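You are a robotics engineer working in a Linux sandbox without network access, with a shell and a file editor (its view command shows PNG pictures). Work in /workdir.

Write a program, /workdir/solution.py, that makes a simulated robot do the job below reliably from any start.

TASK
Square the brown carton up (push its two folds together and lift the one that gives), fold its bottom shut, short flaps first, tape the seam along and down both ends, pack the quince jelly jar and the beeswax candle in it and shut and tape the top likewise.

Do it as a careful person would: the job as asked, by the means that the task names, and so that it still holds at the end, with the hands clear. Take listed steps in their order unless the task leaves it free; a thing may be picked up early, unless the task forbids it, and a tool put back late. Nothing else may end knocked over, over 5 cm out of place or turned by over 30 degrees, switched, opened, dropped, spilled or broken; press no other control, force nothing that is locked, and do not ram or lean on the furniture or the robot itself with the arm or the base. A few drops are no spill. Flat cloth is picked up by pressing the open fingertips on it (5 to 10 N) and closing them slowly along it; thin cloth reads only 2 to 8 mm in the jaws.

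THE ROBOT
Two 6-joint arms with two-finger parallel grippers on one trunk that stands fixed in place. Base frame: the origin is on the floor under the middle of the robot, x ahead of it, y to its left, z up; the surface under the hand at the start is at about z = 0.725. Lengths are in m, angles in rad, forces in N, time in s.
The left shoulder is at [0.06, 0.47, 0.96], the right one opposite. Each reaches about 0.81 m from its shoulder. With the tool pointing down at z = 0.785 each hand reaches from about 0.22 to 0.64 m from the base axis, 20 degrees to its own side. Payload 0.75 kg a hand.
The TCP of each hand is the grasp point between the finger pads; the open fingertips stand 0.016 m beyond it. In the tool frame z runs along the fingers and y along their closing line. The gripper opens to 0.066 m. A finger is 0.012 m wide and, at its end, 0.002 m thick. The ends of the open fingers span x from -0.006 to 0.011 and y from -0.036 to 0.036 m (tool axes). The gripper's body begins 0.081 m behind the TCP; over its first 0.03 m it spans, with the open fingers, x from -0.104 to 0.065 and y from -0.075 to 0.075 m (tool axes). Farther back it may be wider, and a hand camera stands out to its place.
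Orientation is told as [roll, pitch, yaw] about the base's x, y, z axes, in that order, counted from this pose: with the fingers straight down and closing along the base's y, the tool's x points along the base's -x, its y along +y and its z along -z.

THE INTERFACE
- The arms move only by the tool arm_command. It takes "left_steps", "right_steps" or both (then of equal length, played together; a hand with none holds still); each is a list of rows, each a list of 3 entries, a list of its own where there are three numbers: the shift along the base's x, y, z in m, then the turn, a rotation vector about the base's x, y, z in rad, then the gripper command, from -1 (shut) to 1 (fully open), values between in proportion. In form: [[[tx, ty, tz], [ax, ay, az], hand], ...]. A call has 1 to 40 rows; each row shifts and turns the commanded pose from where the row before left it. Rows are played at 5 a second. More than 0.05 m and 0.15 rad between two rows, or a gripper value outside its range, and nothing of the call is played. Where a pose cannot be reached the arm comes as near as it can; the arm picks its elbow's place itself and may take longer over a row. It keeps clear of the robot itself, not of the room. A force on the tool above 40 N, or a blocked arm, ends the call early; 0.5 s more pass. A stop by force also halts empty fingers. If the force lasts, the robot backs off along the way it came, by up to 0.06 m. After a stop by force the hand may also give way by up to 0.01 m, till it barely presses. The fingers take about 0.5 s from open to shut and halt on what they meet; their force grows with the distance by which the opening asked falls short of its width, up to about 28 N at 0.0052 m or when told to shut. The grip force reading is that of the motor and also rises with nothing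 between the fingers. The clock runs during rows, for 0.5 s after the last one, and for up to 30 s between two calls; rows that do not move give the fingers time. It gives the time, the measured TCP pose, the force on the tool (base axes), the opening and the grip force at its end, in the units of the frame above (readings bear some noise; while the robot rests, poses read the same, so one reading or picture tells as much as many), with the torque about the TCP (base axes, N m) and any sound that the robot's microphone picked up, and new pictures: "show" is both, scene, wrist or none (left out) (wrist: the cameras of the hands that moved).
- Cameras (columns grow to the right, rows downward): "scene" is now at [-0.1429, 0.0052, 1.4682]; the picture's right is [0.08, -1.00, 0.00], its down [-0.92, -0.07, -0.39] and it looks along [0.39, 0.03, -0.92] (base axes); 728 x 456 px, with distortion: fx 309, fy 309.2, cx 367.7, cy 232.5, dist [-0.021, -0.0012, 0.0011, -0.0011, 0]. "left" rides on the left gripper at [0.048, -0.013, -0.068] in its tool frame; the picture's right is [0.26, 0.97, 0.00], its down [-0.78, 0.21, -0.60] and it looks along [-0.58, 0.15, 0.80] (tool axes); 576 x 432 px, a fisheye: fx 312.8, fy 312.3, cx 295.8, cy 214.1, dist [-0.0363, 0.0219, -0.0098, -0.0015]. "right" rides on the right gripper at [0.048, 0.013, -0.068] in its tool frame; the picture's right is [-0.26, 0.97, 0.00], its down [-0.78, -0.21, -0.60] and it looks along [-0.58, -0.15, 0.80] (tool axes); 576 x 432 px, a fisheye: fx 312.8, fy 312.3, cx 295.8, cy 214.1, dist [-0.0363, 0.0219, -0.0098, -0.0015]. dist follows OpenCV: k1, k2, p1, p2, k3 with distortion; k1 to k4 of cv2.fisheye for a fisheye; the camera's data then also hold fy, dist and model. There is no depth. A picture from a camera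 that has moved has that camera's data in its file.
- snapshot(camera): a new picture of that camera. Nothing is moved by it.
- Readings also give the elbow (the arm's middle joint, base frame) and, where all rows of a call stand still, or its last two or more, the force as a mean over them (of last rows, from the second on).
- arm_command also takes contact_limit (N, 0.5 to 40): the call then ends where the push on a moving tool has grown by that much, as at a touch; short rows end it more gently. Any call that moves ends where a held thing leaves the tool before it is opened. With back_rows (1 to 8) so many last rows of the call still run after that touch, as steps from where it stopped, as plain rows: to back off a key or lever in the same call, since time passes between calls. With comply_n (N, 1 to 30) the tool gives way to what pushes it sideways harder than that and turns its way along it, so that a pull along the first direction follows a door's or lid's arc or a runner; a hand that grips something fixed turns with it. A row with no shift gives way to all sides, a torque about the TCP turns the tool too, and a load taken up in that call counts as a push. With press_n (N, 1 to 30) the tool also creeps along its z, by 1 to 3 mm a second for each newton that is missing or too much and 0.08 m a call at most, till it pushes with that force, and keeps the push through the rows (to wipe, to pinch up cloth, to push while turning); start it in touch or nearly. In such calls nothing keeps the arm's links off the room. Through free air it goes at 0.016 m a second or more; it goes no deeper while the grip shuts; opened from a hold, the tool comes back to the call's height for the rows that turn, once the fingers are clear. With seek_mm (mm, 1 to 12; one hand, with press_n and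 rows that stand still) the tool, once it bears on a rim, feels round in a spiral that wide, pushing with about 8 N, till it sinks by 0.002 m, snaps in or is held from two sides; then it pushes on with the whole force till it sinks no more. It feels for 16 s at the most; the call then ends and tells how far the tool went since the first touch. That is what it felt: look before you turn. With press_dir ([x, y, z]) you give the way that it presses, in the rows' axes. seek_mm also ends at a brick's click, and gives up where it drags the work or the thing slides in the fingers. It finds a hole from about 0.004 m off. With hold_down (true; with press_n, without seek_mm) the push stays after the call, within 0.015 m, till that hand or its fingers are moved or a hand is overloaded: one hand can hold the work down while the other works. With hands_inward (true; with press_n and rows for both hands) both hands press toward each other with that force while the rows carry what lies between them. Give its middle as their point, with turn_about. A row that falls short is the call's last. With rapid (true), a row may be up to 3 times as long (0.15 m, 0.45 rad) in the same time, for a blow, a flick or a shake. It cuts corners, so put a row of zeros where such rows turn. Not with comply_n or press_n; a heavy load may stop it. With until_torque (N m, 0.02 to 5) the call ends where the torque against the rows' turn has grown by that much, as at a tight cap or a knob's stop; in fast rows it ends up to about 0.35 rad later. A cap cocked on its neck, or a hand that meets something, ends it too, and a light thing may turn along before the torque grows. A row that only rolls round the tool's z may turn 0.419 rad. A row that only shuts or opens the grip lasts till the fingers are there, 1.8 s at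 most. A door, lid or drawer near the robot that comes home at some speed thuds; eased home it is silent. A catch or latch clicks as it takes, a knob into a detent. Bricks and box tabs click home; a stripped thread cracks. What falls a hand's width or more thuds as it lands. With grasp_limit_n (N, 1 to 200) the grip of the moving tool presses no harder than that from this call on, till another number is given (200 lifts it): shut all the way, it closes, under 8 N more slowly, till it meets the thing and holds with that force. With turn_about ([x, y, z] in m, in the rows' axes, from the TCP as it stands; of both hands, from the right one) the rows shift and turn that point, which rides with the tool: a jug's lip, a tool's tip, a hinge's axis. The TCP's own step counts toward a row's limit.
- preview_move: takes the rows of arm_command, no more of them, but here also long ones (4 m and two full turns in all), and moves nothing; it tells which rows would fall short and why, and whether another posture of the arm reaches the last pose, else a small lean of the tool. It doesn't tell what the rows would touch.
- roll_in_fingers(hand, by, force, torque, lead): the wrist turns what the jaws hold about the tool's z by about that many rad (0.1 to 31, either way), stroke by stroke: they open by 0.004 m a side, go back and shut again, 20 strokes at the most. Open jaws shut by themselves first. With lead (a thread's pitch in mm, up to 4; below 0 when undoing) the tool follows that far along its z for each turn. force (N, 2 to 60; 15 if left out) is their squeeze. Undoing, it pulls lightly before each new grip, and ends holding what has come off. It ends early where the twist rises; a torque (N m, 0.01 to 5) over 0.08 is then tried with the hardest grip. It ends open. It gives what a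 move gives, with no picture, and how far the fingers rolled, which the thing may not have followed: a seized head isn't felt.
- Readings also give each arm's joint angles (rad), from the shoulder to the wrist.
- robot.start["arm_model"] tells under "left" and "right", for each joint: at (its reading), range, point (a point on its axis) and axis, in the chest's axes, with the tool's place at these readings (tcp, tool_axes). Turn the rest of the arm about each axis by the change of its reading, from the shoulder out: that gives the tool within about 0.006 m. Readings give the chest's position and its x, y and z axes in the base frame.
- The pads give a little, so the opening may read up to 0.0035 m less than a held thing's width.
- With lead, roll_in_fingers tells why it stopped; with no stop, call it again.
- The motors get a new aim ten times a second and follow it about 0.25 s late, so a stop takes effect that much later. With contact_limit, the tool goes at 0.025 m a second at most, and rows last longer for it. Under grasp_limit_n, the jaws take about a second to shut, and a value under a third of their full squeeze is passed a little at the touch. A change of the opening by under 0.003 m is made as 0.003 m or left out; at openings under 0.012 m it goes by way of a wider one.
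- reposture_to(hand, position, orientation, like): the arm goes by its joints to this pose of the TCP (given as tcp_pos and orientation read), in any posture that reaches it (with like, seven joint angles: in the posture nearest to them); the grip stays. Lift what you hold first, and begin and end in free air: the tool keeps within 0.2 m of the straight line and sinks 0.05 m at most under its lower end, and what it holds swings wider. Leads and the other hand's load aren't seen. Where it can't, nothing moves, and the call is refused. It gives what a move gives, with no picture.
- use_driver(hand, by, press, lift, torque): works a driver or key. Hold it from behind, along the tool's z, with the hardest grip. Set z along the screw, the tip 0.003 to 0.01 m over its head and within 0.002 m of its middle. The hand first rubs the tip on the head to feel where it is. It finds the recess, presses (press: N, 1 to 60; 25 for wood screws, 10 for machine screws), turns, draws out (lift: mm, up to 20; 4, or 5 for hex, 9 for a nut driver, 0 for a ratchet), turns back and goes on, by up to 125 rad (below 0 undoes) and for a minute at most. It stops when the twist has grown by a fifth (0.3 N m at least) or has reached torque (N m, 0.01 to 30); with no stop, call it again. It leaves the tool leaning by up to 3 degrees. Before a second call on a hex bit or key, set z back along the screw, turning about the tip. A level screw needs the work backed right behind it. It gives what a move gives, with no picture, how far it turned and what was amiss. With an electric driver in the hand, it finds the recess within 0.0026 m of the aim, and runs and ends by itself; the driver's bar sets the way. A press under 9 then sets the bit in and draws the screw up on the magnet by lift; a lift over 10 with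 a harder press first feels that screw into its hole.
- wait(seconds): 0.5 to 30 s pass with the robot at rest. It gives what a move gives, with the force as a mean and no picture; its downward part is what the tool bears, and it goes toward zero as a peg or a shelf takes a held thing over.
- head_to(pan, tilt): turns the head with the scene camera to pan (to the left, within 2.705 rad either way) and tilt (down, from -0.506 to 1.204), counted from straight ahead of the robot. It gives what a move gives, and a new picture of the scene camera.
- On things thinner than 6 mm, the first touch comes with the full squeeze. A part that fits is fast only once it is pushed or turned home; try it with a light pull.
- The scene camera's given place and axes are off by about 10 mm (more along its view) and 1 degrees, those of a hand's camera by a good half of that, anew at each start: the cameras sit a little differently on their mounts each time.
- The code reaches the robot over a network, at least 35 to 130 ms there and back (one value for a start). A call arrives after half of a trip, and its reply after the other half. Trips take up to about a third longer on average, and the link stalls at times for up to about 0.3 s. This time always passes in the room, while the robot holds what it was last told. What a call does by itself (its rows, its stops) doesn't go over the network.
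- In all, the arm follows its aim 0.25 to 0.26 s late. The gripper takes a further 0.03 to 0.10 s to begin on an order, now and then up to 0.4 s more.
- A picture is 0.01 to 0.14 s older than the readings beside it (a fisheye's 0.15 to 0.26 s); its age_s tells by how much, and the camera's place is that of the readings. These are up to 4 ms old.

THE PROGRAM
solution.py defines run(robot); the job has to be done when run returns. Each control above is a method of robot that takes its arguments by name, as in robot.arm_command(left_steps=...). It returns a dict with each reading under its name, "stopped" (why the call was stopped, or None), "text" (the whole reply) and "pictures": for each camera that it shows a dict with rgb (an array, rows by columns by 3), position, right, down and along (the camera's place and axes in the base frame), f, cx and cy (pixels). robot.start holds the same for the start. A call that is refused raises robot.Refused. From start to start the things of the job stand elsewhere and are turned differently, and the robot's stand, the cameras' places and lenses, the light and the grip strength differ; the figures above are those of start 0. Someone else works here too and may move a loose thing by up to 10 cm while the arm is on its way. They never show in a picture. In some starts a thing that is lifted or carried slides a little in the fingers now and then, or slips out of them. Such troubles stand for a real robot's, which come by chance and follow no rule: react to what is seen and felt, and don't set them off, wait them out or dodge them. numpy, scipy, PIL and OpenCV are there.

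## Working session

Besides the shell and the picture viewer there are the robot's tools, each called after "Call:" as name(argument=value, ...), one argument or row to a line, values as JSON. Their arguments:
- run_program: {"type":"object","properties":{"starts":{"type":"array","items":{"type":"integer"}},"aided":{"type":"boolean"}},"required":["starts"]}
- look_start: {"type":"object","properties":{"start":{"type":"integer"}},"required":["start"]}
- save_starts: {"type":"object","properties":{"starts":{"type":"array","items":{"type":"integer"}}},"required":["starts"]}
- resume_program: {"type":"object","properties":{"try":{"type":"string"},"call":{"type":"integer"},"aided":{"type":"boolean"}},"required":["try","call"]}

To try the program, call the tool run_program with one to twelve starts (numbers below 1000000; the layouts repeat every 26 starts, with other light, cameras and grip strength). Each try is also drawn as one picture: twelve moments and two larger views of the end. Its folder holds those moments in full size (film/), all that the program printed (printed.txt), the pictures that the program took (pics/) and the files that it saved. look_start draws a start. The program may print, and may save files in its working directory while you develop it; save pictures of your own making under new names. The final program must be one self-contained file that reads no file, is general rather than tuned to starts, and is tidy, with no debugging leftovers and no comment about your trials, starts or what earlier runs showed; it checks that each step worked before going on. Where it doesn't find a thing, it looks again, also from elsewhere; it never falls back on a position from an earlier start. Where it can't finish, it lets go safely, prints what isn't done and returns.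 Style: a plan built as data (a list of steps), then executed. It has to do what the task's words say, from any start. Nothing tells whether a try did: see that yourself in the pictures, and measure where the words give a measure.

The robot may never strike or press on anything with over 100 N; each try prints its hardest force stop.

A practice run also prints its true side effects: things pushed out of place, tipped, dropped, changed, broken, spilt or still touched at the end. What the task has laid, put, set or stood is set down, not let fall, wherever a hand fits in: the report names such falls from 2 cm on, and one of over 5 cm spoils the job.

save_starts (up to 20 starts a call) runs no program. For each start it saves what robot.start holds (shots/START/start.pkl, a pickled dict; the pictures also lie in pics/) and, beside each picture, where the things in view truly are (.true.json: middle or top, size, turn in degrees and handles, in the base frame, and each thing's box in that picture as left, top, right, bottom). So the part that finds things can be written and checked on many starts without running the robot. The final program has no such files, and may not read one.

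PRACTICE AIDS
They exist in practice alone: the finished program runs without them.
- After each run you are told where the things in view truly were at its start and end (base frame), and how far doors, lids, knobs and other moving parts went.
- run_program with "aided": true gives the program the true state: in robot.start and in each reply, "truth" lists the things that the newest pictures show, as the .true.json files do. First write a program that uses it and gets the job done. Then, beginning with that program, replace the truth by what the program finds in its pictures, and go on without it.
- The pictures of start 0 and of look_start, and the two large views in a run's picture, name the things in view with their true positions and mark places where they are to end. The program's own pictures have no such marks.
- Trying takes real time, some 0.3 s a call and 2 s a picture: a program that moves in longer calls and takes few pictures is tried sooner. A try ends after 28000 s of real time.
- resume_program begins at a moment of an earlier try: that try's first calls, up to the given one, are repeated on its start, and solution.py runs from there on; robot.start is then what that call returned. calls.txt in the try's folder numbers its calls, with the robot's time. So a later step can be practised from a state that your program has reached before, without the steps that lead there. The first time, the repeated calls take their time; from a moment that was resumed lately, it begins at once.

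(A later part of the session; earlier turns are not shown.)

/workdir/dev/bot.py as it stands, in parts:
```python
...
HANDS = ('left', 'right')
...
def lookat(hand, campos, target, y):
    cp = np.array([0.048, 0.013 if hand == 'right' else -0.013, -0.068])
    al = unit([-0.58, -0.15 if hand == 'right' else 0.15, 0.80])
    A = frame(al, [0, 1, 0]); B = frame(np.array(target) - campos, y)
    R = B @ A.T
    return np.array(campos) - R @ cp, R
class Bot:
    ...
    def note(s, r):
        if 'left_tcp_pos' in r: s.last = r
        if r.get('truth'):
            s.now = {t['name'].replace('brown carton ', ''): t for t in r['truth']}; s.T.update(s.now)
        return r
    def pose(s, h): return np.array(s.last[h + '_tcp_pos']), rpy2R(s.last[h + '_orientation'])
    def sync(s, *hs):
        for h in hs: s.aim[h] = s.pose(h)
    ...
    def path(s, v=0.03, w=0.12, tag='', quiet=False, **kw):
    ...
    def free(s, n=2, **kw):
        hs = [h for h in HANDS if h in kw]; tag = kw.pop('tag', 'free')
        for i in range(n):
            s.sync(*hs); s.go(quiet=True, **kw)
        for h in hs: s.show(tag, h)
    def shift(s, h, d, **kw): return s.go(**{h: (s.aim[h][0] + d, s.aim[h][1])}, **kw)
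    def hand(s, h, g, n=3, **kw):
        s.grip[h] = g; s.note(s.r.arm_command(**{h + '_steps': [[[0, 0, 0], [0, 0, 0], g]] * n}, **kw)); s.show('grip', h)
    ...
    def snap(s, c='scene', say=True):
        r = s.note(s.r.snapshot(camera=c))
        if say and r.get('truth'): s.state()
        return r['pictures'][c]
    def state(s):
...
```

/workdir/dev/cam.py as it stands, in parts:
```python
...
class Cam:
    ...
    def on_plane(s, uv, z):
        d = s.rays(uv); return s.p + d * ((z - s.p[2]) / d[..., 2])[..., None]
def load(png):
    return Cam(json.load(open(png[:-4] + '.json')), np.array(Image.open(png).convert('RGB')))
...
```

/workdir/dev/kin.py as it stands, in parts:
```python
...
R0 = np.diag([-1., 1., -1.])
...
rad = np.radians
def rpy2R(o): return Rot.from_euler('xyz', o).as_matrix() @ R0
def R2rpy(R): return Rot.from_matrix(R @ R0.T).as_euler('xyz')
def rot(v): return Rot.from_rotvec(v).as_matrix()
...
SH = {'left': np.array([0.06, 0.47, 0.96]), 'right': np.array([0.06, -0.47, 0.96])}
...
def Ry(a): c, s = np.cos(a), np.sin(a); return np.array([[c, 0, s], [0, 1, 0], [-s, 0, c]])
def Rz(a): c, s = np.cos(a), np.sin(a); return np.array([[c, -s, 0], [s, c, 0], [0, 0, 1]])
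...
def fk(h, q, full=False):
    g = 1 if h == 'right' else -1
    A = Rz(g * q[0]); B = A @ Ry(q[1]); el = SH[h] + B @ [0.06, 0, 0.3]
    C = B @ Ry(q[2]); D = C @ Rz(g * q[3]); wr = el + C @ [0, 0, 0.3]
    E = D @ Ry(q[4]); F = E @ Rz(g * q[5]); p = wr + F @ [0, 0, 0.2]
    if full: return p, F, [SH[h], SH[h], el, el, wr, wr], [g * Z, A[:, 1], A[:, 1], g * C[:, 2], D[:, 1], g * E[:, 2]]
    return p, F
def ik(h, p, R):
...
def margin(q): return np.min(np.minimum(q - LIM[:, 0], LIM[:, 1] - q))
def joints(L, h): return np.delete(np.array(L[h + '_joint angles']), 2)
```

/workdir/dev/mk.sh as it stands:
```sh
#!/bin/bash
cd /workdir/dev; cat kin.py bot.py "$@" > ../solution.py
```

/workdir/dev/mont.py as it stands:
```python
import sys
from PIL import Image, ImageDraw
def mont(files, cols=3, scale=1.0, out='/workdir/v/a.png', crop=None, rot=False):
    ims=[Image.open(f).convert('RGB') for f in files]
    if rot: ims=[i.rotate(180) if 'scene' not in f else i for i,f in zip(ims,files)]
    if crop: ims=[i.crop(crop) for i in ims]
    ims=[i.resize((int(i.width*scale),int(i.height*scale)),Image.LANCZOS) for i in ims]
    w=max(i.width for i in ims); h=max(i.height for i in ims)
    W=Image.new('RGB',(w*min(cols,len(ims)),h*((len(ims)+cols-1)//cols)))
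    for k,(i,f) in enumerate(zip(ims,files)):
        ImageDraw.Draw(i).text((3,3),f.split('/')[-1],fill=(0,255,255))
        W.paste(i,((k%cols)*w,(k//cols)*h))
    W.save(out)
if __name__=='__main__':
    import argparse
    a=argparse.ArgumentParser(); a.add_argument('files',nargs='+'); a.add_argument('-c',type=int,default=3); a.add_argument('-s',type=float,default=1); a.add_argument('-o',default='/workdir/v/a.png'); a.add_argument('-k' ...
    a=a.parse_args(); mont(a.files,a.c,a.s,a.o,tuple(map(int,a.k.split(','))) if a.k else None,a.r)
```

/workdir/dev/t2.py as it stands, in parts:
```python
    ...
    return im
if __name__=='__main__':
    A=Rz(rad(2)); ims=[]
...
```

Call:
run_program(
  starts=[1],
  aided=true,
)

```text
start 1: the program ran to its end; ended at 24 s after 20 calls; force stops 0; side effects: gift tape gun is still touched; picture: runs/006_start1/film.png
truly, at the start (base frame, m): brown carton middle [0.388, 0.061, 0.727], turned -83.0 degrees; quince jelly jar middle [0.427, 0.333, 0.763], turned -81.0 degrees; brown carton inside top [0.344, 0.055, 0.793], turned -83.0 degrees; beeswax candle middle [0.338, 0.319, 0.76], turned 9.0 degrees; brown carton back bottom flap middle [0.322, -0.079, 0.735], turned to 0.0 degrees (shut 90.0, open 0.0); brown carton back wall middle [0.405, -0.068, 0.735], turned to 178.0 degrees (shut 90.0, open 0.0); brown carton front bottom flap middle [0.305, 0.05, 0.727], turned to 0.0 degrees (shut 90.0, open 0.0); brown carton left bottom flap middle [0.304, 0.085, 0.733], turned to 0.0 degrees (shut 90.0, open 0.0); brown carton back top flap middle [0.488, -0.057, 0.735], turned to 0.0 degrees (shut 90.0, open 0.0); brown carton left wall middle [0.384, 0.096, 0.733], turned to 2.0 degrees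 (shut 90.0, open 0.0); brown carton front top flap middle [0.471, 0.072, 0.727], turned to 0.0 degrees (shut 90.0, open 0.0); brown carton left top flap middle [0.463, 0.106, 0.733], turned to 0.0 degrees (shut 90.0, open 0.0); gift tray middle [0.383, 0.326, 0.732], turned -81.0 degrees; green tape gun middle [0.35, -0.374, 0.754], turned 2.0 degrees; carton leaflet middle [0.774, -0.034, 0.858], turned -77.0 degrees
truly, at the end (base frame, m): brown carton middle [0.388, 0.061, 0.727], turned -83.0 degrees; quince jelly jar middle [0.427, 0.333, 0.763], turned -81.0 degrees; brown carton inside top [0.344, 0.055, 0.793], turned -83.0 degrees; beeswax candle middle [0.338, 0.319, 0.76], turned 9.0 degrees; green tape gun middle [0.346, -0.375, 0.968], turned 3.0 degrees; brown carton left wall middle [0.384, 0.096, 0.733], turned to 2.0 degrees (shut 90.0, open 0.0); brown carton left bottom flap middle [0.304, 0.085, 0.733], turned to 0.0 degrees (shut 90.0, open 0.0); brown carton front bottom flap middle [0.305, 0.05, 0.727], turned to 0.0 degrees (shut 90.0, open 0.0); brown carton left top flap middle [0.463, 0.106, 0.733], turned to 0.0 degrees (shut 90.0, open 0.0); brown carton front top flap middle [0.471, 0.072, 0.727], turned to 0.0 degrees (shut 90.0, open 0.0); brown carton back wall middle [0.405, -0.068, 0.735], turned to 178.0 degrees (shut 90.0, open 0.0); brown carton back bottom flap middle [0.322, -0.079, 0.735], turned to 0.0 degrees (shut 90.0, open 0.0); brown carton back top flap middle [0.488, -0.057, 0.735], turned to 0.0 degrees (shut 90.0, open 0.0); gift tray middle [0.383, 0.326, 0.732], turned -81.0 degrees; brown carton right wall middle [0.409, -0.103, 0.729], turned to 2.0 degrees (shut 90.0, open 0.0); brown carton right bottom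 flap middle [0.33, -0.113, 0.729], turned to -0.0 degrees (shut 90.0, open 0.0)
truly, parts that move: brown carton back bottom flap turns from 90 (shut) to 0 (open) degrees: 0 at the start, 0 to 0 on the way, 0 at the end; brown carton back wall turns from 90 (shut) to 0 (open) degrees: 178 at the start, 178 to 178 on the way, 178 at the end; brown carton front bottom flap turns from 90 (shut) to 0 (open) degrees: 0 at the start, 0 to 0 on the way, 0 at the end; brown carton left bottom flap turns from 90 (shut) to 0 (open) degrees: 0 at the start, 0 to 0 on the way, 0 at the end; brown carton back top flap turns from 90 (shut) to 0 (open) degrees: 0 at the start, 0 to 0 on the way, 0 at the end; brown carton left wall turns from 90 (shut) to 0 (open) degrees: 2 at the start, 2 to 2 on the way, 2 at the end; brown carton front top flap turns from 90 (shut) to 0 (open) degrees: 0 at the start, 0 to 0 on the way, 0 at the end; brown carton left top flap turns from 90 (shut) to 0 (open) degrees: 0 at the start, 0 to 0 on the way, 0 at the end
, 1.2] op 0.0528 
grip r t 10.5 p [ 0.301 -0.392  0.753] e [-0.  1. -1.] [0.1 0.  0.5] F [-0.1, 1.1, 1.3] op 0.0216 
   TRUE bbf=0 btf=0 bw=178 fbf=0 ftf=0 gun [0.35, -0.375, 0.754] y3.0 t0 lbf=0 ltf=0 lw=2 ton [0.388, 0.061, 0.727] y-83.0 t0
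clock: 10.5
left_tcp_pos: [0.3484, 0.1033, 0.9481]
left_orientation: [0.011, -0.004, -0.002]
left_ft_force: [-2.0, 3.6, -1.0]
left_mean force: [-2.14, 2.9, -0.77]
left_ft_torque: [-0.03, -0.01, -0.03]
left_opening: 0.066
left_grasp_force: 0.1
left_joint angles: [0.908, 0.41, 0.0, 1.372, -0.009, 1.365, 0.908]
left_elbow: [0.1671, 0.332, 1.2109]
right_tcp_pos: [0.3008, -0.3917, 0.7532]
right_orientation: [0.002, 0.0, 0.044]
right_ft_force: [-0.1, 1.1, 1.3]
right_mean force: [0.22, 0.39, 0.25]
right_ft_torque: [0.1, -0.12, 0.06]
right_opening: 0.0216
right_grasp_force: 33.4
right_joint angles: [0.312, 0.284, 0.0, 2.475, 0.005, 0.384, 0.264]
right_elbow: [0.1941, -0.426, 1.231]
right joints allow a turn about the tool's z of: [2.793, -3.316]
chest position: [-0.0, -0.0, 0.9598]
chest axes: [[1.0, 0.0, 0.0], [0.0, 1.0, 0.0], [0.0, 0.0, 1.0]]
head pan, tilt: [-0.101, 0.901]
 r t 11.8 p [ 0.294 -0.394  0.776] e [-6. -1. -8.] [-0.3  1.6  0.2] F [0.5, 0.7, -7.1] op 0.0216 
   TRUE bbf=0 btf=0 bw=178 fbf=0 ftf=0 gun [0.344, -0.377, 0.774] y2.0 t4 lbf=0 ltf=0 lw=2 rbf=-0 rw=2 ton [0.388, 0.061, 0.727] y-83.0 t0
 r t 13.5 p [ 0.291 -0.394  0.825] e [-9. -2. -9.] [-0.5  2.   0.4] F [0.6, 0.4, -6.4] op 0.0216 
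   TRUE bbf=0 btf=0 bw=178 fbf=0 ftf=0 gun [0.341, -0.377, 0.821] y2.0 t5 lbf=0 ltf=0 lw=2 rbf=-0 rw=2 ton [0.388, 0.061, 0.727] y-83.0 t0
w r t 16.2 p [ 0.291 -0.394  0.825] e [-10.  -2.  -9.] [-0.5  2.1  0.4] F [0.8, -0.2, -6.3] op 0.0216 
   TRUE bbf=0 btf=0 bw=178 fbf=0 ftf=0 gun [0.341, -0.378, 0.821] y2.0 t5 lbf=0 ltf=0 lw=2 rbf=-0 rw=2 ton [0.388, 0.061, 0.727] y-83.0 t0
[-0.08, 0.29, 0.0]
 r t 18.5 p [ 0.296 -0.393  0.974] e [ -5.  -0. -10.] [-0.4  2.2  0.4] F [1.3, 0.0, -5.9] op 0.0216 
   TRUE bbf=0 btf=0 bw=178 fbf=0 ftf=0 gun [0.346, -0.375, 0.967] y2.0 t7 lbf=0 ltf=0 lw=2 rbf=-0 rw=2 ton [0.388, 0.061, 0.727] y-83.0 t0
w r t 24.1 p [ 0.296 -0.393  0.974] e [ -5.  -0. -10.] [-0.4  2.2  0.4] F [0.7, 0.3, -5.8] op 0.0216 
   TRUE bbf=0 btf=0 bw=178 fbf=0 ftf=0 gun [0.346, -0.375, 0.968] y3.0 t7 lbf=0 ltf=0 lw=2 rbf=-0 rw=2 ton [0.388, 0.061, 0.727] y-83.0 t0
[-0.05, 0.29, -0.01]
   TRUE bbf=0 btf=0 bw=178 fbf=0 ftf=0 gun [0.346, -0.375, 0.968] y3.0 t7 lbf=0 ltf=0 lw=2 rbf=-0 rw=2 ton [0.388, 0.061, 0.727] y-83.0 t0
```

```bash
cd /workdir/dev; cat > t3.py <<'EOF'
from cam import *
np.set_printoptions(precision=0, suppress=True, linewidth=200)
cam=load('/workdir/runs/004_start1/pics/011_scene.png')
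print(np.round(cam.on_plane(np.array([[200,294.],[560,288]]),.833),3)*1000, cam.on_plane(np.array([[198,95.],[549,89],[645,285],[121,293]]),.725)*1000)
def gunpose(roller,s,lam,tilt=0):
    gx=-np.cos(lam)*Z-np.sin(lam)*s; gz=np.cross(Z,s); G=np.column_stack([gx,np.cross(gz,gx),gz])
    return roller+G@[-.19,.035,0], G@Ry(-tilt)@R0
for c,hd in (((.36,0),180),((.40,0),180),((.40,-.05),180),((.38,0),150),((.38,-.05),135),((.38,-.1),120),((.36,-.15),90)):
  for tilt in (0,25):
    s=np.array([np.cos(rad(hd)),np.sin(rad(hd)),0]); print(c,hd,tilt)
    for top in (.895,.83):
        o=[]
        for a,dz,lam in ((-.113,-.05,-10),(-.1,.012,0),(.1,.012,45),(.113,-.05,55),(.13,-.05,20)):
            p,R=gunpose(np.r_[c,top+dz]+a*s,s,rad(lam),rad(tilt)); q=ik('right',p,R)
            o.append(str(np.degrees(q[0])) if q else 'X')
        print('   ',*o)
EOF
python3 t3.py
```

```text
[[ 187.  336.  833.]
 [ 200. -391.  833.]] [[1030.  618.  725.]
 [1072. -675.  725.]
 [ 261. -666.  725.]
 [ 241.  580.  725.]]
(0.36, 0) 180 0
    [29. 48. 59. 99. 62. 81.] [32. 35. 69. 99. 59. 73.] [ 71.  -1. 131. 153.  44. -25.] [ 79.  12. 137. 168.  60. -49.] [ 63.   7. 129. 145.  52.   4.]
    [ 29.  54.  60. 103.  64.  72.] [ 32.  40.  74. 104.  61.  63.] [ 71.  10. 135. 158.  57. -32.] [ 79.  26. 137. 169.  73. -52.] [ 63.  18. 131. 149.  63.  -5.]
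(0.36, 0) 180 25
    [ 30.  52.  36.  62.  68. 115.] [ 34.  35.  53.  60.  61. 108.] [  84.   -7.  124. -130.   15.  -93.] [  94.    5.  132. -141.   39.  -84.] [ 69.  -2. 122. 117.  12.  36.]
    [ 30.  53.  45.  67.  63. 103.] [34. 36. 63. 66. 56. 96.] [  84.    1.  130. -153.   26.  -69.] [  94.   17.  134. -149.   50.  -73.] [ 69.   5. 127. 150.  21.   2.]
(0.4, 0) 180 0
    [27. 59. 38. 94. 63. 92.] [30. 43. 55. 94. 61. 81.] [ 64.   2. 128. 143.  46. -17.] [ 71.  13. 135. 158.  60. -44.] [ 57.  10. 125. 137.  53.   9.]
    [27. 64. 41. 97. 64. 84.] [ 30.  47.  60. 100.  62.  70.] [ 64.  12. 131. 149.  57. -27.] [ 71.  27. 135. 160.  72. -49.] [ 57.  20. 127. 142.  63.  -0.]
(0.4, 0) 180 25
    X [ 31.  48.  29.  56.  68. 116.] [  76.   -5.  123. -157.   11.  -69.] [  86.    5.  132. -152.   36.  -76.] [ 63.   0. 118. 104.  17.  46.]
    X [ 31.  46.  47.  62.  61. 102.] [  76.    2.  129. -169.   24.  -56.] [  86.   17.  134. -158.   49.  -68.] [ 63.   8. 124. 134.  24.  14.]
(0.4, -0.05) 180 0
    [23. 52. 52. 96. 68. 85.] [25. 38. 65. 96. 66. 76.] [ 59.  -6. 137. 138.  50. -15.] [ 67.   8. 145. 155.  65. -44.] [ 51.   4. 134. 132.  58.  10.]
    [23. 58. 54. 99. 69. 77.] [ 25.  42.  70. 100.  67.  66.] [ 59.   6. 141. 145.  62. -27.] [ 67.  24. 144. 157.  79. -50.] [ 51.  15. 136. 137.  68.  -1.]
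(0.4, -0.05) 180 25
    [ 24.  61.  19.  62.  77. 119.] [ 27.  38.  48.  61.  68. 106.] [  74.  -14.  132. -171.   10.  -56.] [  85.   -2.  143. -155.   38.  -74.] [ 58.  -7. 127. 103.  21.  45.]
    [ 24.  58.  36.  65.  71. 105.] [27. 39. 59. 66. 63. 94.] [  74.   -6.  139. -176.   25.  -51.] [  85.   12.  145. -161.   54.  -65.] [ 58.   1. 133. 130.  28.  15.]
(0.38, 0) 150 0
    [ 29.  26. 100. 134.  46.  45.] [ 34.  16. 101. 133.  36.  41.] [  85.   18.  104. -140.   40.  -78.] [  89.   30.  103. -141.   51.  -82.] [  78.   19.  110. -153.   42.  -41.]
    [ 29.  34. 101. 140.  53.  37.] [ 34.  22. 105. 142.  44.  30.] [  85.   26.  107. -146.   48.  -69.] [  89.   39.  103. -144.   58.  -76.] [  78.   27.  112. -157.   52.  -35.]
(0.38, 0) 150 25
    [ 28.  23.  88.  76.  34. 101.] [ 35.  14.  87.  55.  27. 117.] [  91.   21.   87.  -83.   46. -129.] [  96.   33.   87.  -94.   54. -121.] [  81.   15.   98.  -84.   28. -106.]
    [28. 28. 92. 91. 33. 82.] [35. 17. 95. 77. 23. 93.] [  91.   26.   93.  -93.   46. -115.] [  96.   40.   88. -100.   55. -111.] [  81.   21.  103. -104.   28.  -83.]
(0.38, -0.05) 135 0
    [ 26.  14. 121. 154.  48.  28.] [ 34.   3. 119. 159.  34.  17.] [  86.   22.   98. -120.   49.  -94.] [  90.   35.   94. -122.   56.  -96.] [  81.   21.  107. -130.   50.  -57.]
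    [ 26.  24. 123. 158.  58.  22.] [ 34.  11. 124. 164.  46.  11.] [  86.   29.  101. -126.   55.  -83.] [  90.   43.   94. -127.   61.  -88.] [  81.   29.  109. -136.   57.  -48.]
(0.38, -0.05) 135 25
    [ 25.   8. 110.  93.  22.  87.] [ 34.  -0. 106.  44.  14. 132.] [  90.   27.   77.  -78.   61. -131.] [  94.   41.   72.  -84.   66. -128.] [  82.   18.   93.  -78.   43. -105.]
    [ 25.  14. 115. 119.  26.  59.] [ 34.   4. 113. 102.  10.  73.] [  90.   32.   82.  -84.   59. -120.] [  94.   47.   74.  -88.   65. -120.] [ 82.  24.  98. -90.  42. -89.]
(0.38, -0.1) 120 0
    [ 26.   2. 138. 174.  51.  14.] [  36.   -8.  133. -170.   35.   -8.] [  85.   26.   91. -108.   59. -103.] [  87.   40.   85. -110.   64. -106.] [  81.   23.  103. -116.   59.  -67.]
    [ 26.  15. 140. 175.  65.  12.] [  36.    1.  138. -173.   49.   -5.] [  85.   33.   94. -113.   62.  -93.] [  87.   48.   84. -113.   66.  -98.] [  81.   31.  105. -120.   64.  -57.]
(0.38, -0.1) 120 25
    [ 23.  -6. 128. 120.  12.  66.] [  35.  -12.  119.  -28.   10. -150.] [  87.   34.   65.  -75.   73. -133.] [  90.   49.   57.  -79.   77. -134.] [  81.   22.   88.  -75.   56. -103.]
    [ 23.   2. 133. 152.  23.  33.] [  35.   -7.  127. -134.    7.  -43.] [  87.   38.   72.  -78.   71. -123.] [  90.   55.   59.  -81.   76. -127.] [ 81.  27.  93. -82.  54. -91.]
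(0.36, -0.15) 90 0
    [  54.  -13.  156. -120.   70.  -21.] [  62.  -19.  142. -107.   67.  -53.] [  79.   43.   61.  -93.   80. -121.] [  80.   59.   46.  -93.   80. -129.] [ 78.  36.  81. -95.  80. -83.]
    [  54.    7.  158. -125.   81.   -2.] [  62.   -7.  148. -113.   73.  -35.] [  79.   48.   65.  -94.   80. -112.] [  80.   66.   46.  -94.   81. -123.] [ 78.  42.  83. -97.  80. -75.]
(0.36, -0.15) 90 25
    [ 46. -29. 147. -86.  37. -64.] [ 57. -25. 129. -70.  54. -89.] X X [  77.   37.   62.  -67.   83. -105.]
    [  46.  -17.  154. -109.   40.  -34.] [ 57. -19. 138. -80.  51. -72.] X X [ 77.  41.  68. -69.  79. -96.]
```

```bash
cd /workdir; cat >> dev/bot.py <<'EOF'
    def best_q(s, h, p, R, ref=None):
        ref = joints(s.last, h) if ref is None else ref
        qs = [q + [0, 0, 0, a, 0, c] for q in ik(h, p, R) for a in (0,) for c in (0,)]
        qs = [q for q in qs if margin(q) > 0.02]
        return min(qs, key=lambda q: np.abs(q - ref).sum())
    def travel(s, v=0.04, w=0.13, **kw):
        ways = {}
        for h in HANDS:
            if h in kw:
                t = kw.pop(h); q0 = joints(s.last, h); q1 = s.best_q(h, t[0], t[1]); s.sync(h)
                if len(t) > 2: s.grip[h] = t[2]
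                ways[h] = q0, q1
        n = max(int(np.ceil(np.abs(q1 - q0).max() / 0.09)) for q0, q1 in ways.values()) + 1
        r = s.path(v=v, w=w, **{h: [fk(h, q0 + (q1 - q0) * k / n) for k in range(1, n + 1)] for h, (q0, q1) in ways.items()}, **kw)
        for h, (q0, q1) in ways.items(): print('   q', np.degrees(joints(s.last, h)).round(), np.degrees(q1).round())
        return r
def gunpose(roller, s, lam):
    gx = -np.cos(lam) * Z - np.sin(lam) * s; gz = np.cross(Z, s); G = np.column_stack([gx, np.cross(gz, gx), gz])
    return roller + G @ [-.19, .035, 0], G @ R0
EOF
cat > dev/e5.py <<'EOF'
def run(robot):
    b = Bot(robot); s = -X
    def look():
        b.snap('left'); b.snap('right', False)
    b.travel(right=gunpose(np.array([0.55, -0.25, 0.83]), s, rad(10)), left=lookat('left', np.array([0.45, -0.04, 0.82]), np.array([0.47, -0.25, 0.77]), [1, 0, 0]))
    b.free(right=gunpose(np.array([0.55, -0.25, 0.765]), s, rad(10))); look()
    b.shift('right', -0.05 * Z, v=0.004, contact_limit=6, tag='touch'); print(b.last['text'].split('\n')[0]); look()
    b.shift('right', -0.005 * Z); look()
    for i in range(3):
        b.shift('right', -0.04 * X, v=0.008); look()
    b.shift('right', 0.03 * Z, v=0.008); look()
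    p, R = b.aim['right']; ro = p - R @ R0 @ [-.19, .035, 0]
    for lam in (-10, -30, -45):
        b.path(right=[gunpose(ro, s, rad(l)) for l in np.linspace(lam + 15, lam, 4)], tag=f'lam{lam}'); look()
    b.shift('right', 0.04 * Z - 0.04 * X, v=0.008); look()
    b.snap()
EOF
dev/mk.sh e5.py; tail -2 runs/006_start1/calls.txt
```

```text
19 24.2 s snapshot
20 24.3 s snapshot
```

Call:
resume_program(
  try="runs/006_start1",
  call=18,
  aided=true,
)

```text
start 1: the program crashed; ended at 24 s after 0 calls; force stops 0; side effects: gift tape gun is still touched; picture: runs/007_start1/film.png
truly, at the start (base frame, m): brown carton middle [0.388, 0.061, 0.727], turned -83.0 degrees; quince jelly jar middle [0.427, 0.333, 0.763], turned -81.0 degrees; brown carton inside top [0.344, 0.055, 0.793], turned -83.0 degrees; beeswax candle middle [0.338, 0.319, 0.76], turned 9.0 degrees; brown carton back bottom flap middle [0.322, -0.079, 0.735], turned to 0.0 degrees (shut 90.0, open 0.0); brown carton back wall middle [0.405, -0.068, 0.735], turned to 178.0 degrees (shut 90.0, open 0.0); brown carton front bottom flap middle [0.305, 0.05, 0.727], turned to 0.0 degrees (shut 90.0, open 0.0); brown carton left bottom flap middle [0.304, 0.085, 0.733], turned to 0.0 degrees (shut 90.0, open 0.0); brown carton back top flap middle [0.488, -0.057, 0.735], turned to 0.0 degrees (shut 90.0, open 0.0); brown carton left wall middle [0.384, 0.096, 0.733], turned to 2.0 degrees (shut 90.0, open 0.0); brown carton front top flap middle [0.471, 0.072, 0.727], turned to 0.0 degrees (shut 90.0, open 0.0); brown carton left top flap middle [0.463, 0.106, 0.733], turned to 0.0 degrees (shut 90.0, open 0.0); gift tray middle [0.383, 0.326, 0.732], turned -81.0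 degrees; green tape gun middle [0.35, -0.374, 0.754], turned 2.0 degrees; carton leaflet middle [0.774, -0.034, 0.858], turned -77.0 degrees
truly, at the end (base frame, m): brown carton middle [0.388, 0.061, 0.727], turned -83.0 degrees; quince jelly jar middle [0.427, 0.333, 0.763], turned -81.0 degrees; brown carton inside top [0.344, 0.055, 0.793], turned -83.0 degrees; beeswax candle middle [0.338, 0.319, 0.76], turned 9.0 degrees; green tape gun middle [0.346, -0.375, 0.968], turned 3.0 degrees; brown carton left wall middle [0.384, 0.096, 0.733], turned to 2.0 degrees (shut 90.0, open 0.0); brown carton left bottom flap middle [0.304, 0.085, 0.733], turned to 0.0 degrees (shut 90.0, open 0.0); brown carton front bottom flap middle [0.305, 0.05, 0.727], turned to 0.0 degrees (shut 90.0, open 0.0); brown carton left top flap middle [0.463, 0.106, 0.733], turned to 0.0 degrees (shut 90.0, open 0.0); brown carton front top flap middle [0.471, 0.072, 0.727], turned to 0.0 degrees (shut 90.0, open 0.0); brown carton back wall middle [0.405, -0.068, 0.735], turned to 178.0 degrees (shut 90.0, open 0.0); brown carton back bottom flap middle [0.322, -0.079, 0.735], turned to 0.0 degrees (shut 90.0, open 0.0); brown carton back top flap middle [0.488, -0.057, 0.735], turned to 0.0 degrees (shut 90.0, open 0.0); gift tray middle [0.383, 0.326, 0.732], turned -81.0 degrees; brown carton right wall middle [0.409, -0.103, 0.729], turned to 2.0 degrees (shut 90.0, open 0.0); brown carton right bottom flap middle [0.33, -0.113, 0.729], turned to -0.0 degrees (shut 90.0, open 0.0)
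truly, parts that move: brown carton back bottom flap turns from 90 (shut) to 0 (open) degrees: 0 at the start, 0 to 0 on the way, 0 at the end; brown carton back wall turns from 90 (shut) to 0 (open) degrees: 178 at the start, 178 to 178 on the way, 178 at the end; brown carton front bottom flap turns from 90 (shut) to 0 (open) degrees: 0 at the start, 0 to 0 on the way, 0 at the end; brown carton left bottom flap turns from 90 (shut) to 0 (open) degrees: 0 at the start, 0 to 0 on the way, 0 at the end; brown carton back top flap turns from 90 (shut) to 0 (open) degrees: 0 at the start, 0 to 0 on the way, 0 at the end; brown carton left wall turns from 90 (shut) to 0 (open) degrees: 2 at the start, 2 to 2 on the way, 2 at the end; brown carton front top flap turns from 90 (shut) to 0 (open) degrees: 0 at the start, 0 to 0 on the way, 0 at the end; brown carton left top flap turns from 90 (shut) to 0 (open) degrees: 0 at the start, 0 to 0 on the way, 0 at the end
Traceback (most recent call last):
  File "solution.py", line 139, in run
    b.travel(right=gunpose(np.array([0.55, -0.25, 0.83]), s, rad(10)), left=lookat('left', np.array([0.45, -0.04, 0.82]), np.array([0.47, -0.25, 0.77]), [1, 0, 0]))
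    ~~~~~~~~^^^^^^^^^^^^^^^^^^^^^^^^^^^^^^^^^^^^^^^^^^^^^^^^^^^^^^^^^^^^^^^^^^^^^^^^^^^^^^^^^^^^^^^^^^^^^^^^^^^^^^^^^^^^^^^^^^^^^^^^^^^^^^^^^^^^^^^^^^^^^^^^^^^^^^^^
  File "solution.py", line 125, in travel
    t = kw.pop(h); q0 = joints(s.last, h); q1 = s.best_q(h, t[0], t[1]); s.sync(h)
                                                ~~~~~~~~^^^^^^^^^^^^^^^
  File "solution.py", line 120, in best_q
    return min(qs, key=lambda q: np.abs(q - ref).sum())
ValueError: min() iterable argument is empty
```

```bash
cd /workdir; cat > dev/logwrap.py <<'EOF'


import pickle as _pk
_run = run
class _Log:
    def __init__(s, r):
        s._r = r; s.start = r.start; s.Refused = r.Refused; s.log = [('start', {}, s._strip(r.start))]
    def _strip(s, r):
        r = dict(r); r['pictures'] = {c: {k: (v if k != 'rgb' else int(np.asarray(v, np.int64).sum())) for k, v in p.items()} for c, p in (r.get('pictures') or {}).items()}; return r
    def __getattr__(s, n):
        def f(**kw):
            r = getattr(s._r, n)(**kw); s.log.append((n, kw, s._strip(r))); return r
        return f
def run(robot):
    L = _Log(robot)
    try: _run(L)
    finally:
        if not getattr(robot, 'mock', False) is True: _pk.dump(L.log, open('log.pkl', 'wb'))
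EOF
cat > dev/mk.sh <<'EOF'
#!/bin/bash
cd /workdir/dev; cat kin.py bot.py "$@" logwrap.py > ../solution.py
EOF
cat > dev/mock.py <<'EOF'
"""Kinematic dry run: python3 mock.py RUNDIR CALL  |  python3 mock.py shots/N"""
import sys, pickle, runpy, copy, json, os
sys.path.insert(0, '/workdir/dev')
from kin import *
class Mock:
    mock = True
    class Refused(Exception): pass
    def __init__(s, src, call=None):
        s.truth = {}
        if call is None:
            st = pickle.load(open(src + '/start.pkl', 'rb'))
            for c in ('scene', 'left', 'right'):
                for t in json.load(open(f'{src}/pics/000_{c}.true.json'))['things']: s.truth[t['name']] = t
        else:
            log = pickle.load(open(src + '/log.pkl', 'rb')); st = {}
            for n, kw, r in log[:call + 1 if call >= 0 else None]:
                st.update(r)
                for t in r.get('truth') or []: s.truth[t['name']] = t
        s.st = st; st['truth'] = list(s.truth.values()); s.start = copy.deepcopy(st); s.n = 0
        s.pose = {h: (np.array(st[h + '_tcp_pos']), rpy2R(st[h + '_orientation'])) for h in SH}
    def reply(s): s.n += 1; s.st['stopped'] = None; s.st['pictures'] = {'scene': None, 'left': None, 'right': None}; r = copy.deepcopy(s.st); r['pictures'] = {c: {} for c in r['pictures']}; return r
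    def arm_command(s, **kw):
        for h in SH:
            rows = kw.get(h + '_steps')
            if not rows: continue
            assert len(rows) <= 40
            p, R = s.pose[h]; q = joints(s.st, h); bad = None
            for t, a, g in rows:
                assert np.linalg.norm(t) <= .05 and np.linalg.norm(a) <= .15 and -1 <= g <= 1, (t, a, g)
                p = p + t; R = rot(a) @ R; qs = ik(h, p, R)
                if not qs: bad = ('reach', p); continue
                q1 = min(qs, key=lambda x: np.abs(x - q).sum())
                if margin(q1) < 0 or np.abs(q1 - q).max() > .6: bad = ('limit/jump', np.degrees(q).round(), np.degrees(q1).round())
                q = q1
            if bad: print('!!!!!!', h, bad)
            s.pose[h] = p, R; s.st[h + '_tcp_pos'] = np.round(p, 4).tolist(); s.st[h + '_orientation'] = R2rpy(R).tolist(); s.st[h + '_joint angles'] = np.insert(q, 2, 0).tolist()
            s.st[h + '_opening'] = round((g + 1) * .033, 4)
        s.st['clock'] = round(s.st['clock'] + .5 + .2 * len(kw.get('left_steps') or kw.get('right_steps')), 1)
        return s.reply()
    def __getattr__(s, n): return lambda **kw: s.reply()
if __name__ == '__main__':
    runpy.run_path('/workdir/solution.py')['run'](Mock(sys.argv[1], int(sys.argv[2]) if len(sys.argv) > 2 else None))
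EOF
cat > dev/e5.py <<'EOF'
def getgun(b):
    g = b.T['green tape gun']; A = Rz(rad(g['yaw'])); hp = np.array(g['handles'][0]) + A @ [0.044, 0, 0]
    R = A @ R0
    b.free(n=1, right=(hp + 0.12 * Z, R))
    b.free(right=(hp + 0.05 * Z, R, 0.6))
    b.free(right=(hp, R), v=0.015)
    b.hand('right', -1, 5)
    b.shift('right', 0.25 * Z, v=0.02)
def run(robot):
    b = Bot(robot); s = -X
    b.note(robot.head_to(pan=-0.1, tilt=0.9))
    getgun(b)
    def look():
        b.snap('left'); b.snap('right', False)
    b.travel(right=gunpose(np.array([0.53, -0.23, 0.83]), s, rad(10)), left=lookat('left', np.array([0.42, -0.04, 0.86]), np.array([0.45, -0.23, 0.77]), [1, 0, 0]))
    b.free(right=gunpose(np.array([0.53, -0.23, 0.765]), s, rad(10))); look()
    b.shift('right', -0.05 * Z, v=0.004, contact_limit=6, tag='touch'); look()
    b.shift('right', -0.005 * Z); look()
    for i in range(3):
        b.shift('right', -0.04 * X, v=0.008); look()
    b.shift('right', 0.03 * Z, v=0.008); look()
    p, R = b.aim['right']; ro = p - R @ R0 @ [-.19, .035, 0]
    for lam in (-10, -30, -45):
        b.path(right=[gunpose(ro, s, rad(l)) for l in np.linspace(lam + 15, lam, 4)], tag=f'lam{lam}'); look()
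    b.shift('right', 0.04 * Z - 0.04 * X, v=0.008); look()
    b.snap()
EOF
dev/mk.sh e5.py; python3 dev/mock.py shots/1 | grep -v TRUE | grep -E '!!!| q ' 
```

```text
Traceback (most recent call last):
  File "/workdir/dev/mock.py", line 42, in <module>
    runpy.run_path('/workdir/solution.py')['run'](Mock(sys.argv[1], int(sys.argv[2]) if len(sys.argv) > 2 else None))
    ~~~~~~~~~~~~~~~~~~~~~~~~~~~~~~~~~~~~~~~~~~~~~^^^^^^^^^^^^^^^^^^^^^^^^^^^^^^^^^^^^^^^^^^^^^^^^^^^^^^^^^^^^^^^^^^^^
  File "/workdir/solution.py", line 176, in run
    try: _run(L)
         ~~~~^^^
  File "/workdir/solution.py", line 149, in run
    b.travel(right=gunpose(np.array([0.53, -0.23, 0.83]), s, rad(10)), left=lookat('left', np.array([0.42, -0.04, 0.86]), np.array([0.45, -0.23, 0.77]), [1, 0, 0]))
    ~~~~~~~~^^^^^^^^^^^^^^^^^^^^^^^^^^^^^^^^^^^^^^^^^^^^^^^^^^^^^^^^^^^^^^^^^^^^^^^^^^^^^^^^^^^^^^^^^^^^^^^^^^^^^^^^^^^^^^^^^^^^^^^^^^^^^^^^^^^^^^^^^^^^^^^^^^^^^^^^
  File "/workdir/solution.py", line 125, in travel
    t = kw.pop(h); q0 = joints(s.last, h); q1 = s.best_q(h, t[0], t[1]); s.sync(h)
                                                ~~~~~~~~^^^^^^^^^^^^^^^
  File "/workdir/solution.py", line 120, in best_q
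    return min(qs, key=lambda q: np.abs(q - ref).sum())
ValueError: min() iterable argument is empty
```

```bash
cd /workdir; sed -i 's/np.array(\[0.42, -0.04, 0.86\])/np.array([0.38, 0.02, 0.85])/' dev/e5.py; dev/mk.sh e5.py; python3 dev/mock.py shots/1 2>&1 | grep -v TRUE | grep -E '!!!| q |Error'
```

```text
   q [ 52.  46.  72.  32.  34. -56.] [ 52.  46.  72.  32.  34. -56.]
   q [ 5. 33. 87. 92. 86. 49.] [ 5. 34. 87. 92. 86. 49.]
```

Call:
run_program(
  starts=[1],
  aided=true,
)

```text
start 1: the program ran to its end; ended at 38 s after 44 calls; force stops 0; side effects: none; picture: runs/008_start1/film.png
truly, at the start (base frame, m): brown carton middle [0.388, 0.061, 0.727], turned -83.0 degrees; quince jelly jar middle [0.427, 0.333, 0.763], turned -81.0 degrees; brown carton inside top [0.344, 0.055, 0.793], turned -83.0 degrees; beeswax candle middle [0.338, 0.319, 0.76], turned 9.0 degrees; brown carton back bottom flap middle [0.322, -0.079, 0.735], turned to 0.0 degrees (shut 90.0, open 0.0); brown carton back wall middle [0.405, -0.068, 0.735], turned to 178.0 degrees (shut 90.0, open 0.0); brown carton front bottom flap middle [0.305, 0.05, 0.727], turned to 0.0 degrees (shut 90.0, open 0.0); brown carton left bottom flap middle [0.304, 0.085, 0.733], turned to 0.0 degrees (shut 90.0, open 0.0); brown carton back top flap middle [0.488, -0.057, 0.735], turned to 0.0 degrees (shut 90.0, open 0.0); brown carton left wall middle [0.384, 0.096, 0.733], turned to 2.0 degrees (shut 90.0, open 0.0); brown carton front top flap middle [0.471, 0.072, 0.727], turned to 0.0 degrees (shut 90.0, open 0.0); brown carton left top flap middle [0.463, 0.106, 0.733], turned to 0.0 degrees (shut 90.0, open 0.0); gift tray middle [0.383, 0.326, 0.732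], turned -81.0 degrees; green tape gun middle [0.35, -0.374, 0.754], turned 2.0 degrees; carton leaflet middle [0.774, -0.034, 0.858], turned -77.0 degrees
truly, at the end (base frame, m): brown carton middle [0.387, 0.063, 0.73], turned -82.0 degrees; quince jelly jar middle [0.427, 0.333, 0.763], turned -81.0 degrees; brown carton inside top [0.343, 0.055, 0.797], turned -82.0 degrees; beeswax candle middle [0.338, 0.319, 0.76], turned 9.0 degrees; brown carton back top flap middle [0.487, -0.055, 0.734], turned to 0.0 degrees (shut 90.0, open 0.0); gift tray middle [0.383, 0.326, 0.732], turned -81.0 degrees; brown carton back wall middle [0.404, -0.066, 0.734], turned to 178.0 degrees (shut 90.0, open 0.0); brown carton left top flap middle [0.461, 0.108, 0.738], turned to 0.0 degrees (shut 90.0, open 0.0); green tape gun middle [0.321, -0.076, 0.762], turned 16.0 degrees; brown carton left wall middle [0.382, 0.098, 0.738], turned to 2.0 degrees (shut 90.0, open 0.0); brown carton front top flap middle [0.47, 0.074, 0.731], turned to -0.0 degrees (shut 90.0, open 0.0); brown carton back bottom flap middle [0.321, -0.077, 0.734], turned to 0.3 degrees (shut 90.0, open 0.0); carton leaflet middle [0.774, -0.034, 0.858], turned -77.0 degrees; brown carton left bottom flap middle [0.303, 0.087, 0.738], turned to -1.0 degrees (shut 90.0, open 0.0); brown carton front bottom flap middle [0.304, 0.052, 0.731], turned to 1.1 degrees (shut 90.0, open 0.0)
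truly, parts that move: brown carton back bottom flap turns from 90 (shut) to 0 (open) degrees: 0 at the start, 0 to 0.3 on the way, 0.3 at the end; brown carton back wall turns from 90 (shut) to 0 (open) degrees: 178 at the start, 178 to 178 on the way, 178 at the end; brown carton front bottom flap turns from 90 (shut) to 0 (open) degrees: 0 at the start, 0 to 1.1 on the way, 1.1 at the end; brown carton left bottom flap turns from 90 (shut) to 0 (open) degrees: 0 at the start, -1 to 0 on the way, -1 at the end; brown carton back top flap turns from 90 (shut) to 0 (open) degrees: 0 at the start, 0 to 0 on the way, 0 at the end; brown carton left wall turns from 90 (shut) to 0 (open) degrees: 2 at the start, 2 to 2 on the way, 2 at the end; brown carton front top flap turns from 90 (shut) to 0 (open) degrees: 0 at the start, 0 to 0 on the way, -0 at the end; brown carton left top flap turns from 90 (shut) to 0 (open) degrees: 0 at the start, 0 to 0 on the way, 0 at the end
-0.076, 0.762] y16.0 t174 lbf=-1 ltf=0 lw=2 ton [0.387, 0.063, 0.73] y-82.0 t2
touch r t 22.8 p [ 0.531 -0.23   0.91 ] e [-1.  0.  2.] [ 0.2 -0.  -0.3] F [-2.1, -0.5, 0.8] op 0.0 
   TRUE bbf=0 btf=0 bw=178 fbf=1 ftf=-0 gun [0.321, -0.076, 0.762] y16.0 t174 lbf=-1 ltf=0 lw=2 ton [0.387, 0.063, 0.73] y-82.0 t2
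 r t 23.8 p [ 0.53  -0.23   0.905] e [-1.  0.  2.] [ 0.2  0.1 -0.5] F [-2.1, 0.2, 1.5] op 0.0 
   TRUE bbf=0 btf=0 bw=178 fbf=1 ftf=-0 gun [0.321, -0.076, 0.762] y16.0 t174 lbf=-1 ltf=0 lw=2 ton [0.387, 0.063, 0.73] y-82.0 t2
 r t 25.6 p [ 0.492 -0.23   0.895] e [ 1. -0. -8.] [ 0.1  1.1 -0.5] F [1.7, -0.5, -1.5] op 0.0 
   TRUE bbf=0 btf=0 bw=178 fbf=1 ftf=-0 gun [0.321, -0.076, 0.762] y16.0 t174 lbf=-1 ltf=0 lw=2 ton [0.387, 0.063, 0.73] y-82.0 t2
 r t 27.4 p [ 0.453 -0.229  0.897] e [ 1.  1. -6.] [ 0.2  0.8 -0.5] F [2.0, 0.7, -2.5] op 0.0 
   TRUE bbf=0 btf=0 bw=178 fbf=1 ftf=-0 gun [0.321, -0.076, 0.762] y16.0 t174 lbf=-1 ltf=0 lw=2 ton [0.387, 0.063, 0.73] y-82.0 t2
 r t 29.2 p [ 0.413 -0.23   0.899] e [ 1.  1. -4.] [ 0.2  0.7 -0.5] F [2.7, 0.3, -2.9] op 0.0 
   TRUE bbf=0 btf=0 bw=178 fbf=1 ftf=-0 gun [0.321, -0.076, 0.762] y16.0 t174 lbf=-1 ltf=0 lw=2 ton [0.387, 0.063, 0.73] y-82.0 t2
 r t 30.8 p [ 0.414 -0.229  0.93 ] e [ 2.  1. -3.] [ 0.5  0.3 -0.5] F [1.6, 0.5, -1.7] op 0.0 
   TRUE bbf=0 btf=0 bw=178 fbf=1 ftf=-0 gun [0.321, -0.076, 0.762] y16.0 t174 lbf=-1 ltf=0 lw=2 ton [0.387, 0.063, 0.73] y-82.0 t2
lam-10 r t 32.4 p [ 0.475 -0.228  0.925] e [-2.  2.  4.] [ 0.4 -0.5 -0.5] F [-2.0, -0.7, 0.3] op 0.0 
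   TRUE bbf=0 btf=0 bw=178 fbf=1 ftf=-0 gun [0.321, -0.076, 0.762] y16.0 t174 lbf=-1 ltf=0 lw=2 ton [0.387, 0.063, 0.73] y-82.0 t2
lam-30 r t 34.0 p [ 0.533 -0.228  0.889] e [-2.  2.  2.] [ 0.1 -0.5 -0.5] F [-2.2, 1.0, 0.6] op 0.0 
   TRUE bbf=0 btf=0 bw=178 fbf=1 ftf=-0 gun [0.321, -0.076, 0.762] y16.0 t174 lbf=-1 ltf=0 lw=2 ton [0.387, 0.063, 0.73] y-82.0 t2
lam-45 r t 35.5 p [ 0.568 -0.228  0.852] e [-2.  2.  2.] [-0.2 -0.2 -0.6] F [-3.0, 0.0, 1.5] op 0.0 
   TRUE bbf=0 btf=0 bw=178 fbf=1 ftf=-0 gun [0.321, -0.076, 0.762] y16.0 t174 lbf=-1 ltf=0 lw=2 ton [0.387, 0.063, 0.73] y-82.0 t2
 r t 37.9 p [ 0.53  -0.23   0.879] e [  1.  -0. -11.] [-0.4  1.1 -0.8] F [3.3, -0.1, -2.2] op 0.0 
   TRUE bbf=0 btf=0 bw=178 fbf=1 ftf=-0 gun [0.321, -0.076, 0.762] y16.0 t174 lbf=-1 ltf=0 lw=2 ton [0.387, 0.063, 0.73] y-82.0 t2
   TRUE bbf=0 btf=0 bw=178 fbf=1 ftf=-0 gun [0.321, -0.076, 0.762] y16.0 t174 lbf=-1 ltf=0 lw=2 ton [0.387, 0.063, 0.73] y-82.0 t2
```

```bash
cd /workdir; head -12 runs/008_start1/printed.txt | cut -c1-200; ls runs/008_start1 runs/008_start1/film; python3 dev/mont.py $(ls runs/008_start1/film/*.png | sed -n '3,8p') -c 3 -s 0.8
```

```text
free r t 4.4 p [ 0.299 -0.391  0.881] e [-2.  1.  7.] [0.9 0.6 0.2] F [2.8, 0.4, -0.1] op 0.066 
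free r t 6.5 p [ 0.301 -0.392  0.803] e [-0.  0. -1.] [ 0.  -0.5  0.3] F [0.1, -0.1, 0.9] op 0.0528 
free r t 8.7 p [ 0.3   -0.392  0.753] e [-1.  0. -1.] [-0.   0.2  0.1] F [-1.4, -0.2, 1.4] op 0.0528 
grip r t 10.5 p [ 0.3   -0.392  0.753] e [-1.  0. -1.] [-0.   0.1  0.5] F [-1.8, 0.2, 4.3] op 0.0216 
 r t 13.7 p [ 0.299 -0.393  0.991] e [ -2.  -0. -13.] [-0.6  1.9  0. ] F [0.6, 0.1, -5.5] op 0.0216 
 l t 15.8 p [0.461 0.254 0.967] e [ 59. 311. 142.] [16.6 21.6 44.9] F [-3.3, 0.3, 0.1] op 0.066 stopped in row 8 (right hand): the held thing left the tool; the commanded pose is now the measured one
 r t 15.8 p [ 0.35  -0.289  0.998] e [-181.  -59.  -25.] [-48.8 -40.   37.1] F [-2.1, -0.6, -0.7] op 0.0 stopped in row 8 (right hand): the held thing left the tool; the commanded pose is now the meas
   q [ 23.  14.  91.  12.  66. -16.] [ 52.  46.  72.  32.  34. -56.]
   q [ 14.   0. 108.  33.  80.  30.] [ 5. 34. 87. 92. 86. 49.]
free r t 19.4 p [ 0.532 -0.23   0.959] e [1. 0. 1.] [ 0.2  0.1 -0.5] F [-3.2, -0.1, 2.2] op 0.0 
   TRUE bbf=0 btf=0 bw=178 fbf=1 ftf=-0 gun [0.321, -0.076, 0.762] y16.0 t174 lbf=-1 ltf=0 lw=2 ton [0.387, 0.063, 0.73] y-82.0 t2
touch r t 22.8 p [ 0.531 -0.23   0.91 ] e [-1.  0.  2.] [ 0.2 -0.  -0.3] F [-2.1, -0.5, 0.8] op 0.0 
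runs/008_start1:
calls.txt
film
film.png
log.pkl
pics
printed.txt
solution.py

runs/008_start1/film:
00_0s.png
01_1s.png
02_6s.png
03_6s.png
04_14s.png
05_19s.png
06_26s.png
07_31s.png
08_38s.png
09_38s.png
10_38s.png
11_38s.png
```

View /workdir/v/a.png

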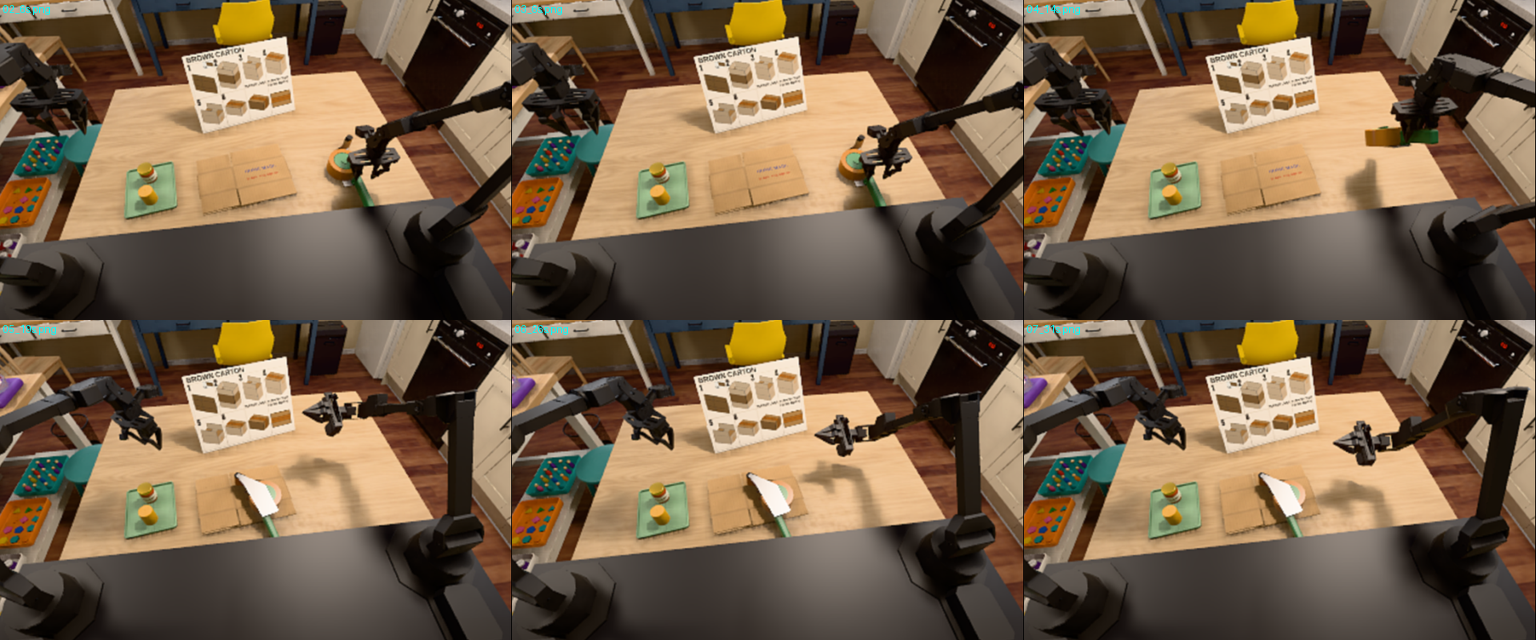

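```bash
cd /workdir; python3 dev/mont.py runs/008_start1/film/04_14s.png -k 400,30,640,230 -s 4; python3 -c "
import pickle
L=pickle.load(open('runs/008_start1/log.pkl','rb'))
for n,kw,r in L:
    if r['stopped']: print(r['text'][:1500])
"; sed -n 7,10p runs/008_start1/calls.txt
```

```text
clock: 15.8
left_tcp_pos: [0.4613, 0.2543, 0.9667]
left_orientation: [-0.152, -0.206, -0.611]
left_ft_force: [-3.3, 0.3, 0.1]
left_ft_torque: [0.03, 0.07, -0.06]
left_opening: 0.066
left_grasp_force: 0.0
left_joint angles: [0.41, 0.244, 0.0, 1.585, 0.208, 1.15, -0.286]
left_elbow: [0.1799, 0.4179, 1.2371]
right_tcp_pos: [0.3502, -0.2891, 0.9977]
right_orientation: [0.407, 0.428, -0.343]
right_ft_force: [-2.1, -0.6, -0.7]
right_ft_torque: [-0.03, -0.05, -0.01]
right_opening: 0.0
right_grasp_force: 25.9
right_joint angles: [0.236, 0.002, 0.0, 1.892, 0.581, 1.401, 0.522]
right_elbow: [0.118, -0.456, 1.2599]
left joints allow a turn about the tool's z of: [2.618, -3.316]
right joints allow a turn about the tool's z of: [2.443, -3.491]
chest position: [-0.0, -0.0, 0.9598]
chest axes: [[1.0, 0.0, 0.0], [0.0, 1.0, 0.0], [0.0, 0.0, 1.0]]
head pan, tilt: [-0.098, 0.902]
stopped in row 8 (right hand): the held thing left the tool; the commanded pose is now the measured one
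7 10.5 s arm_command
8 13.7 s arm_command
9 15.8 s arm_command
10 18.6 s arm_command
```

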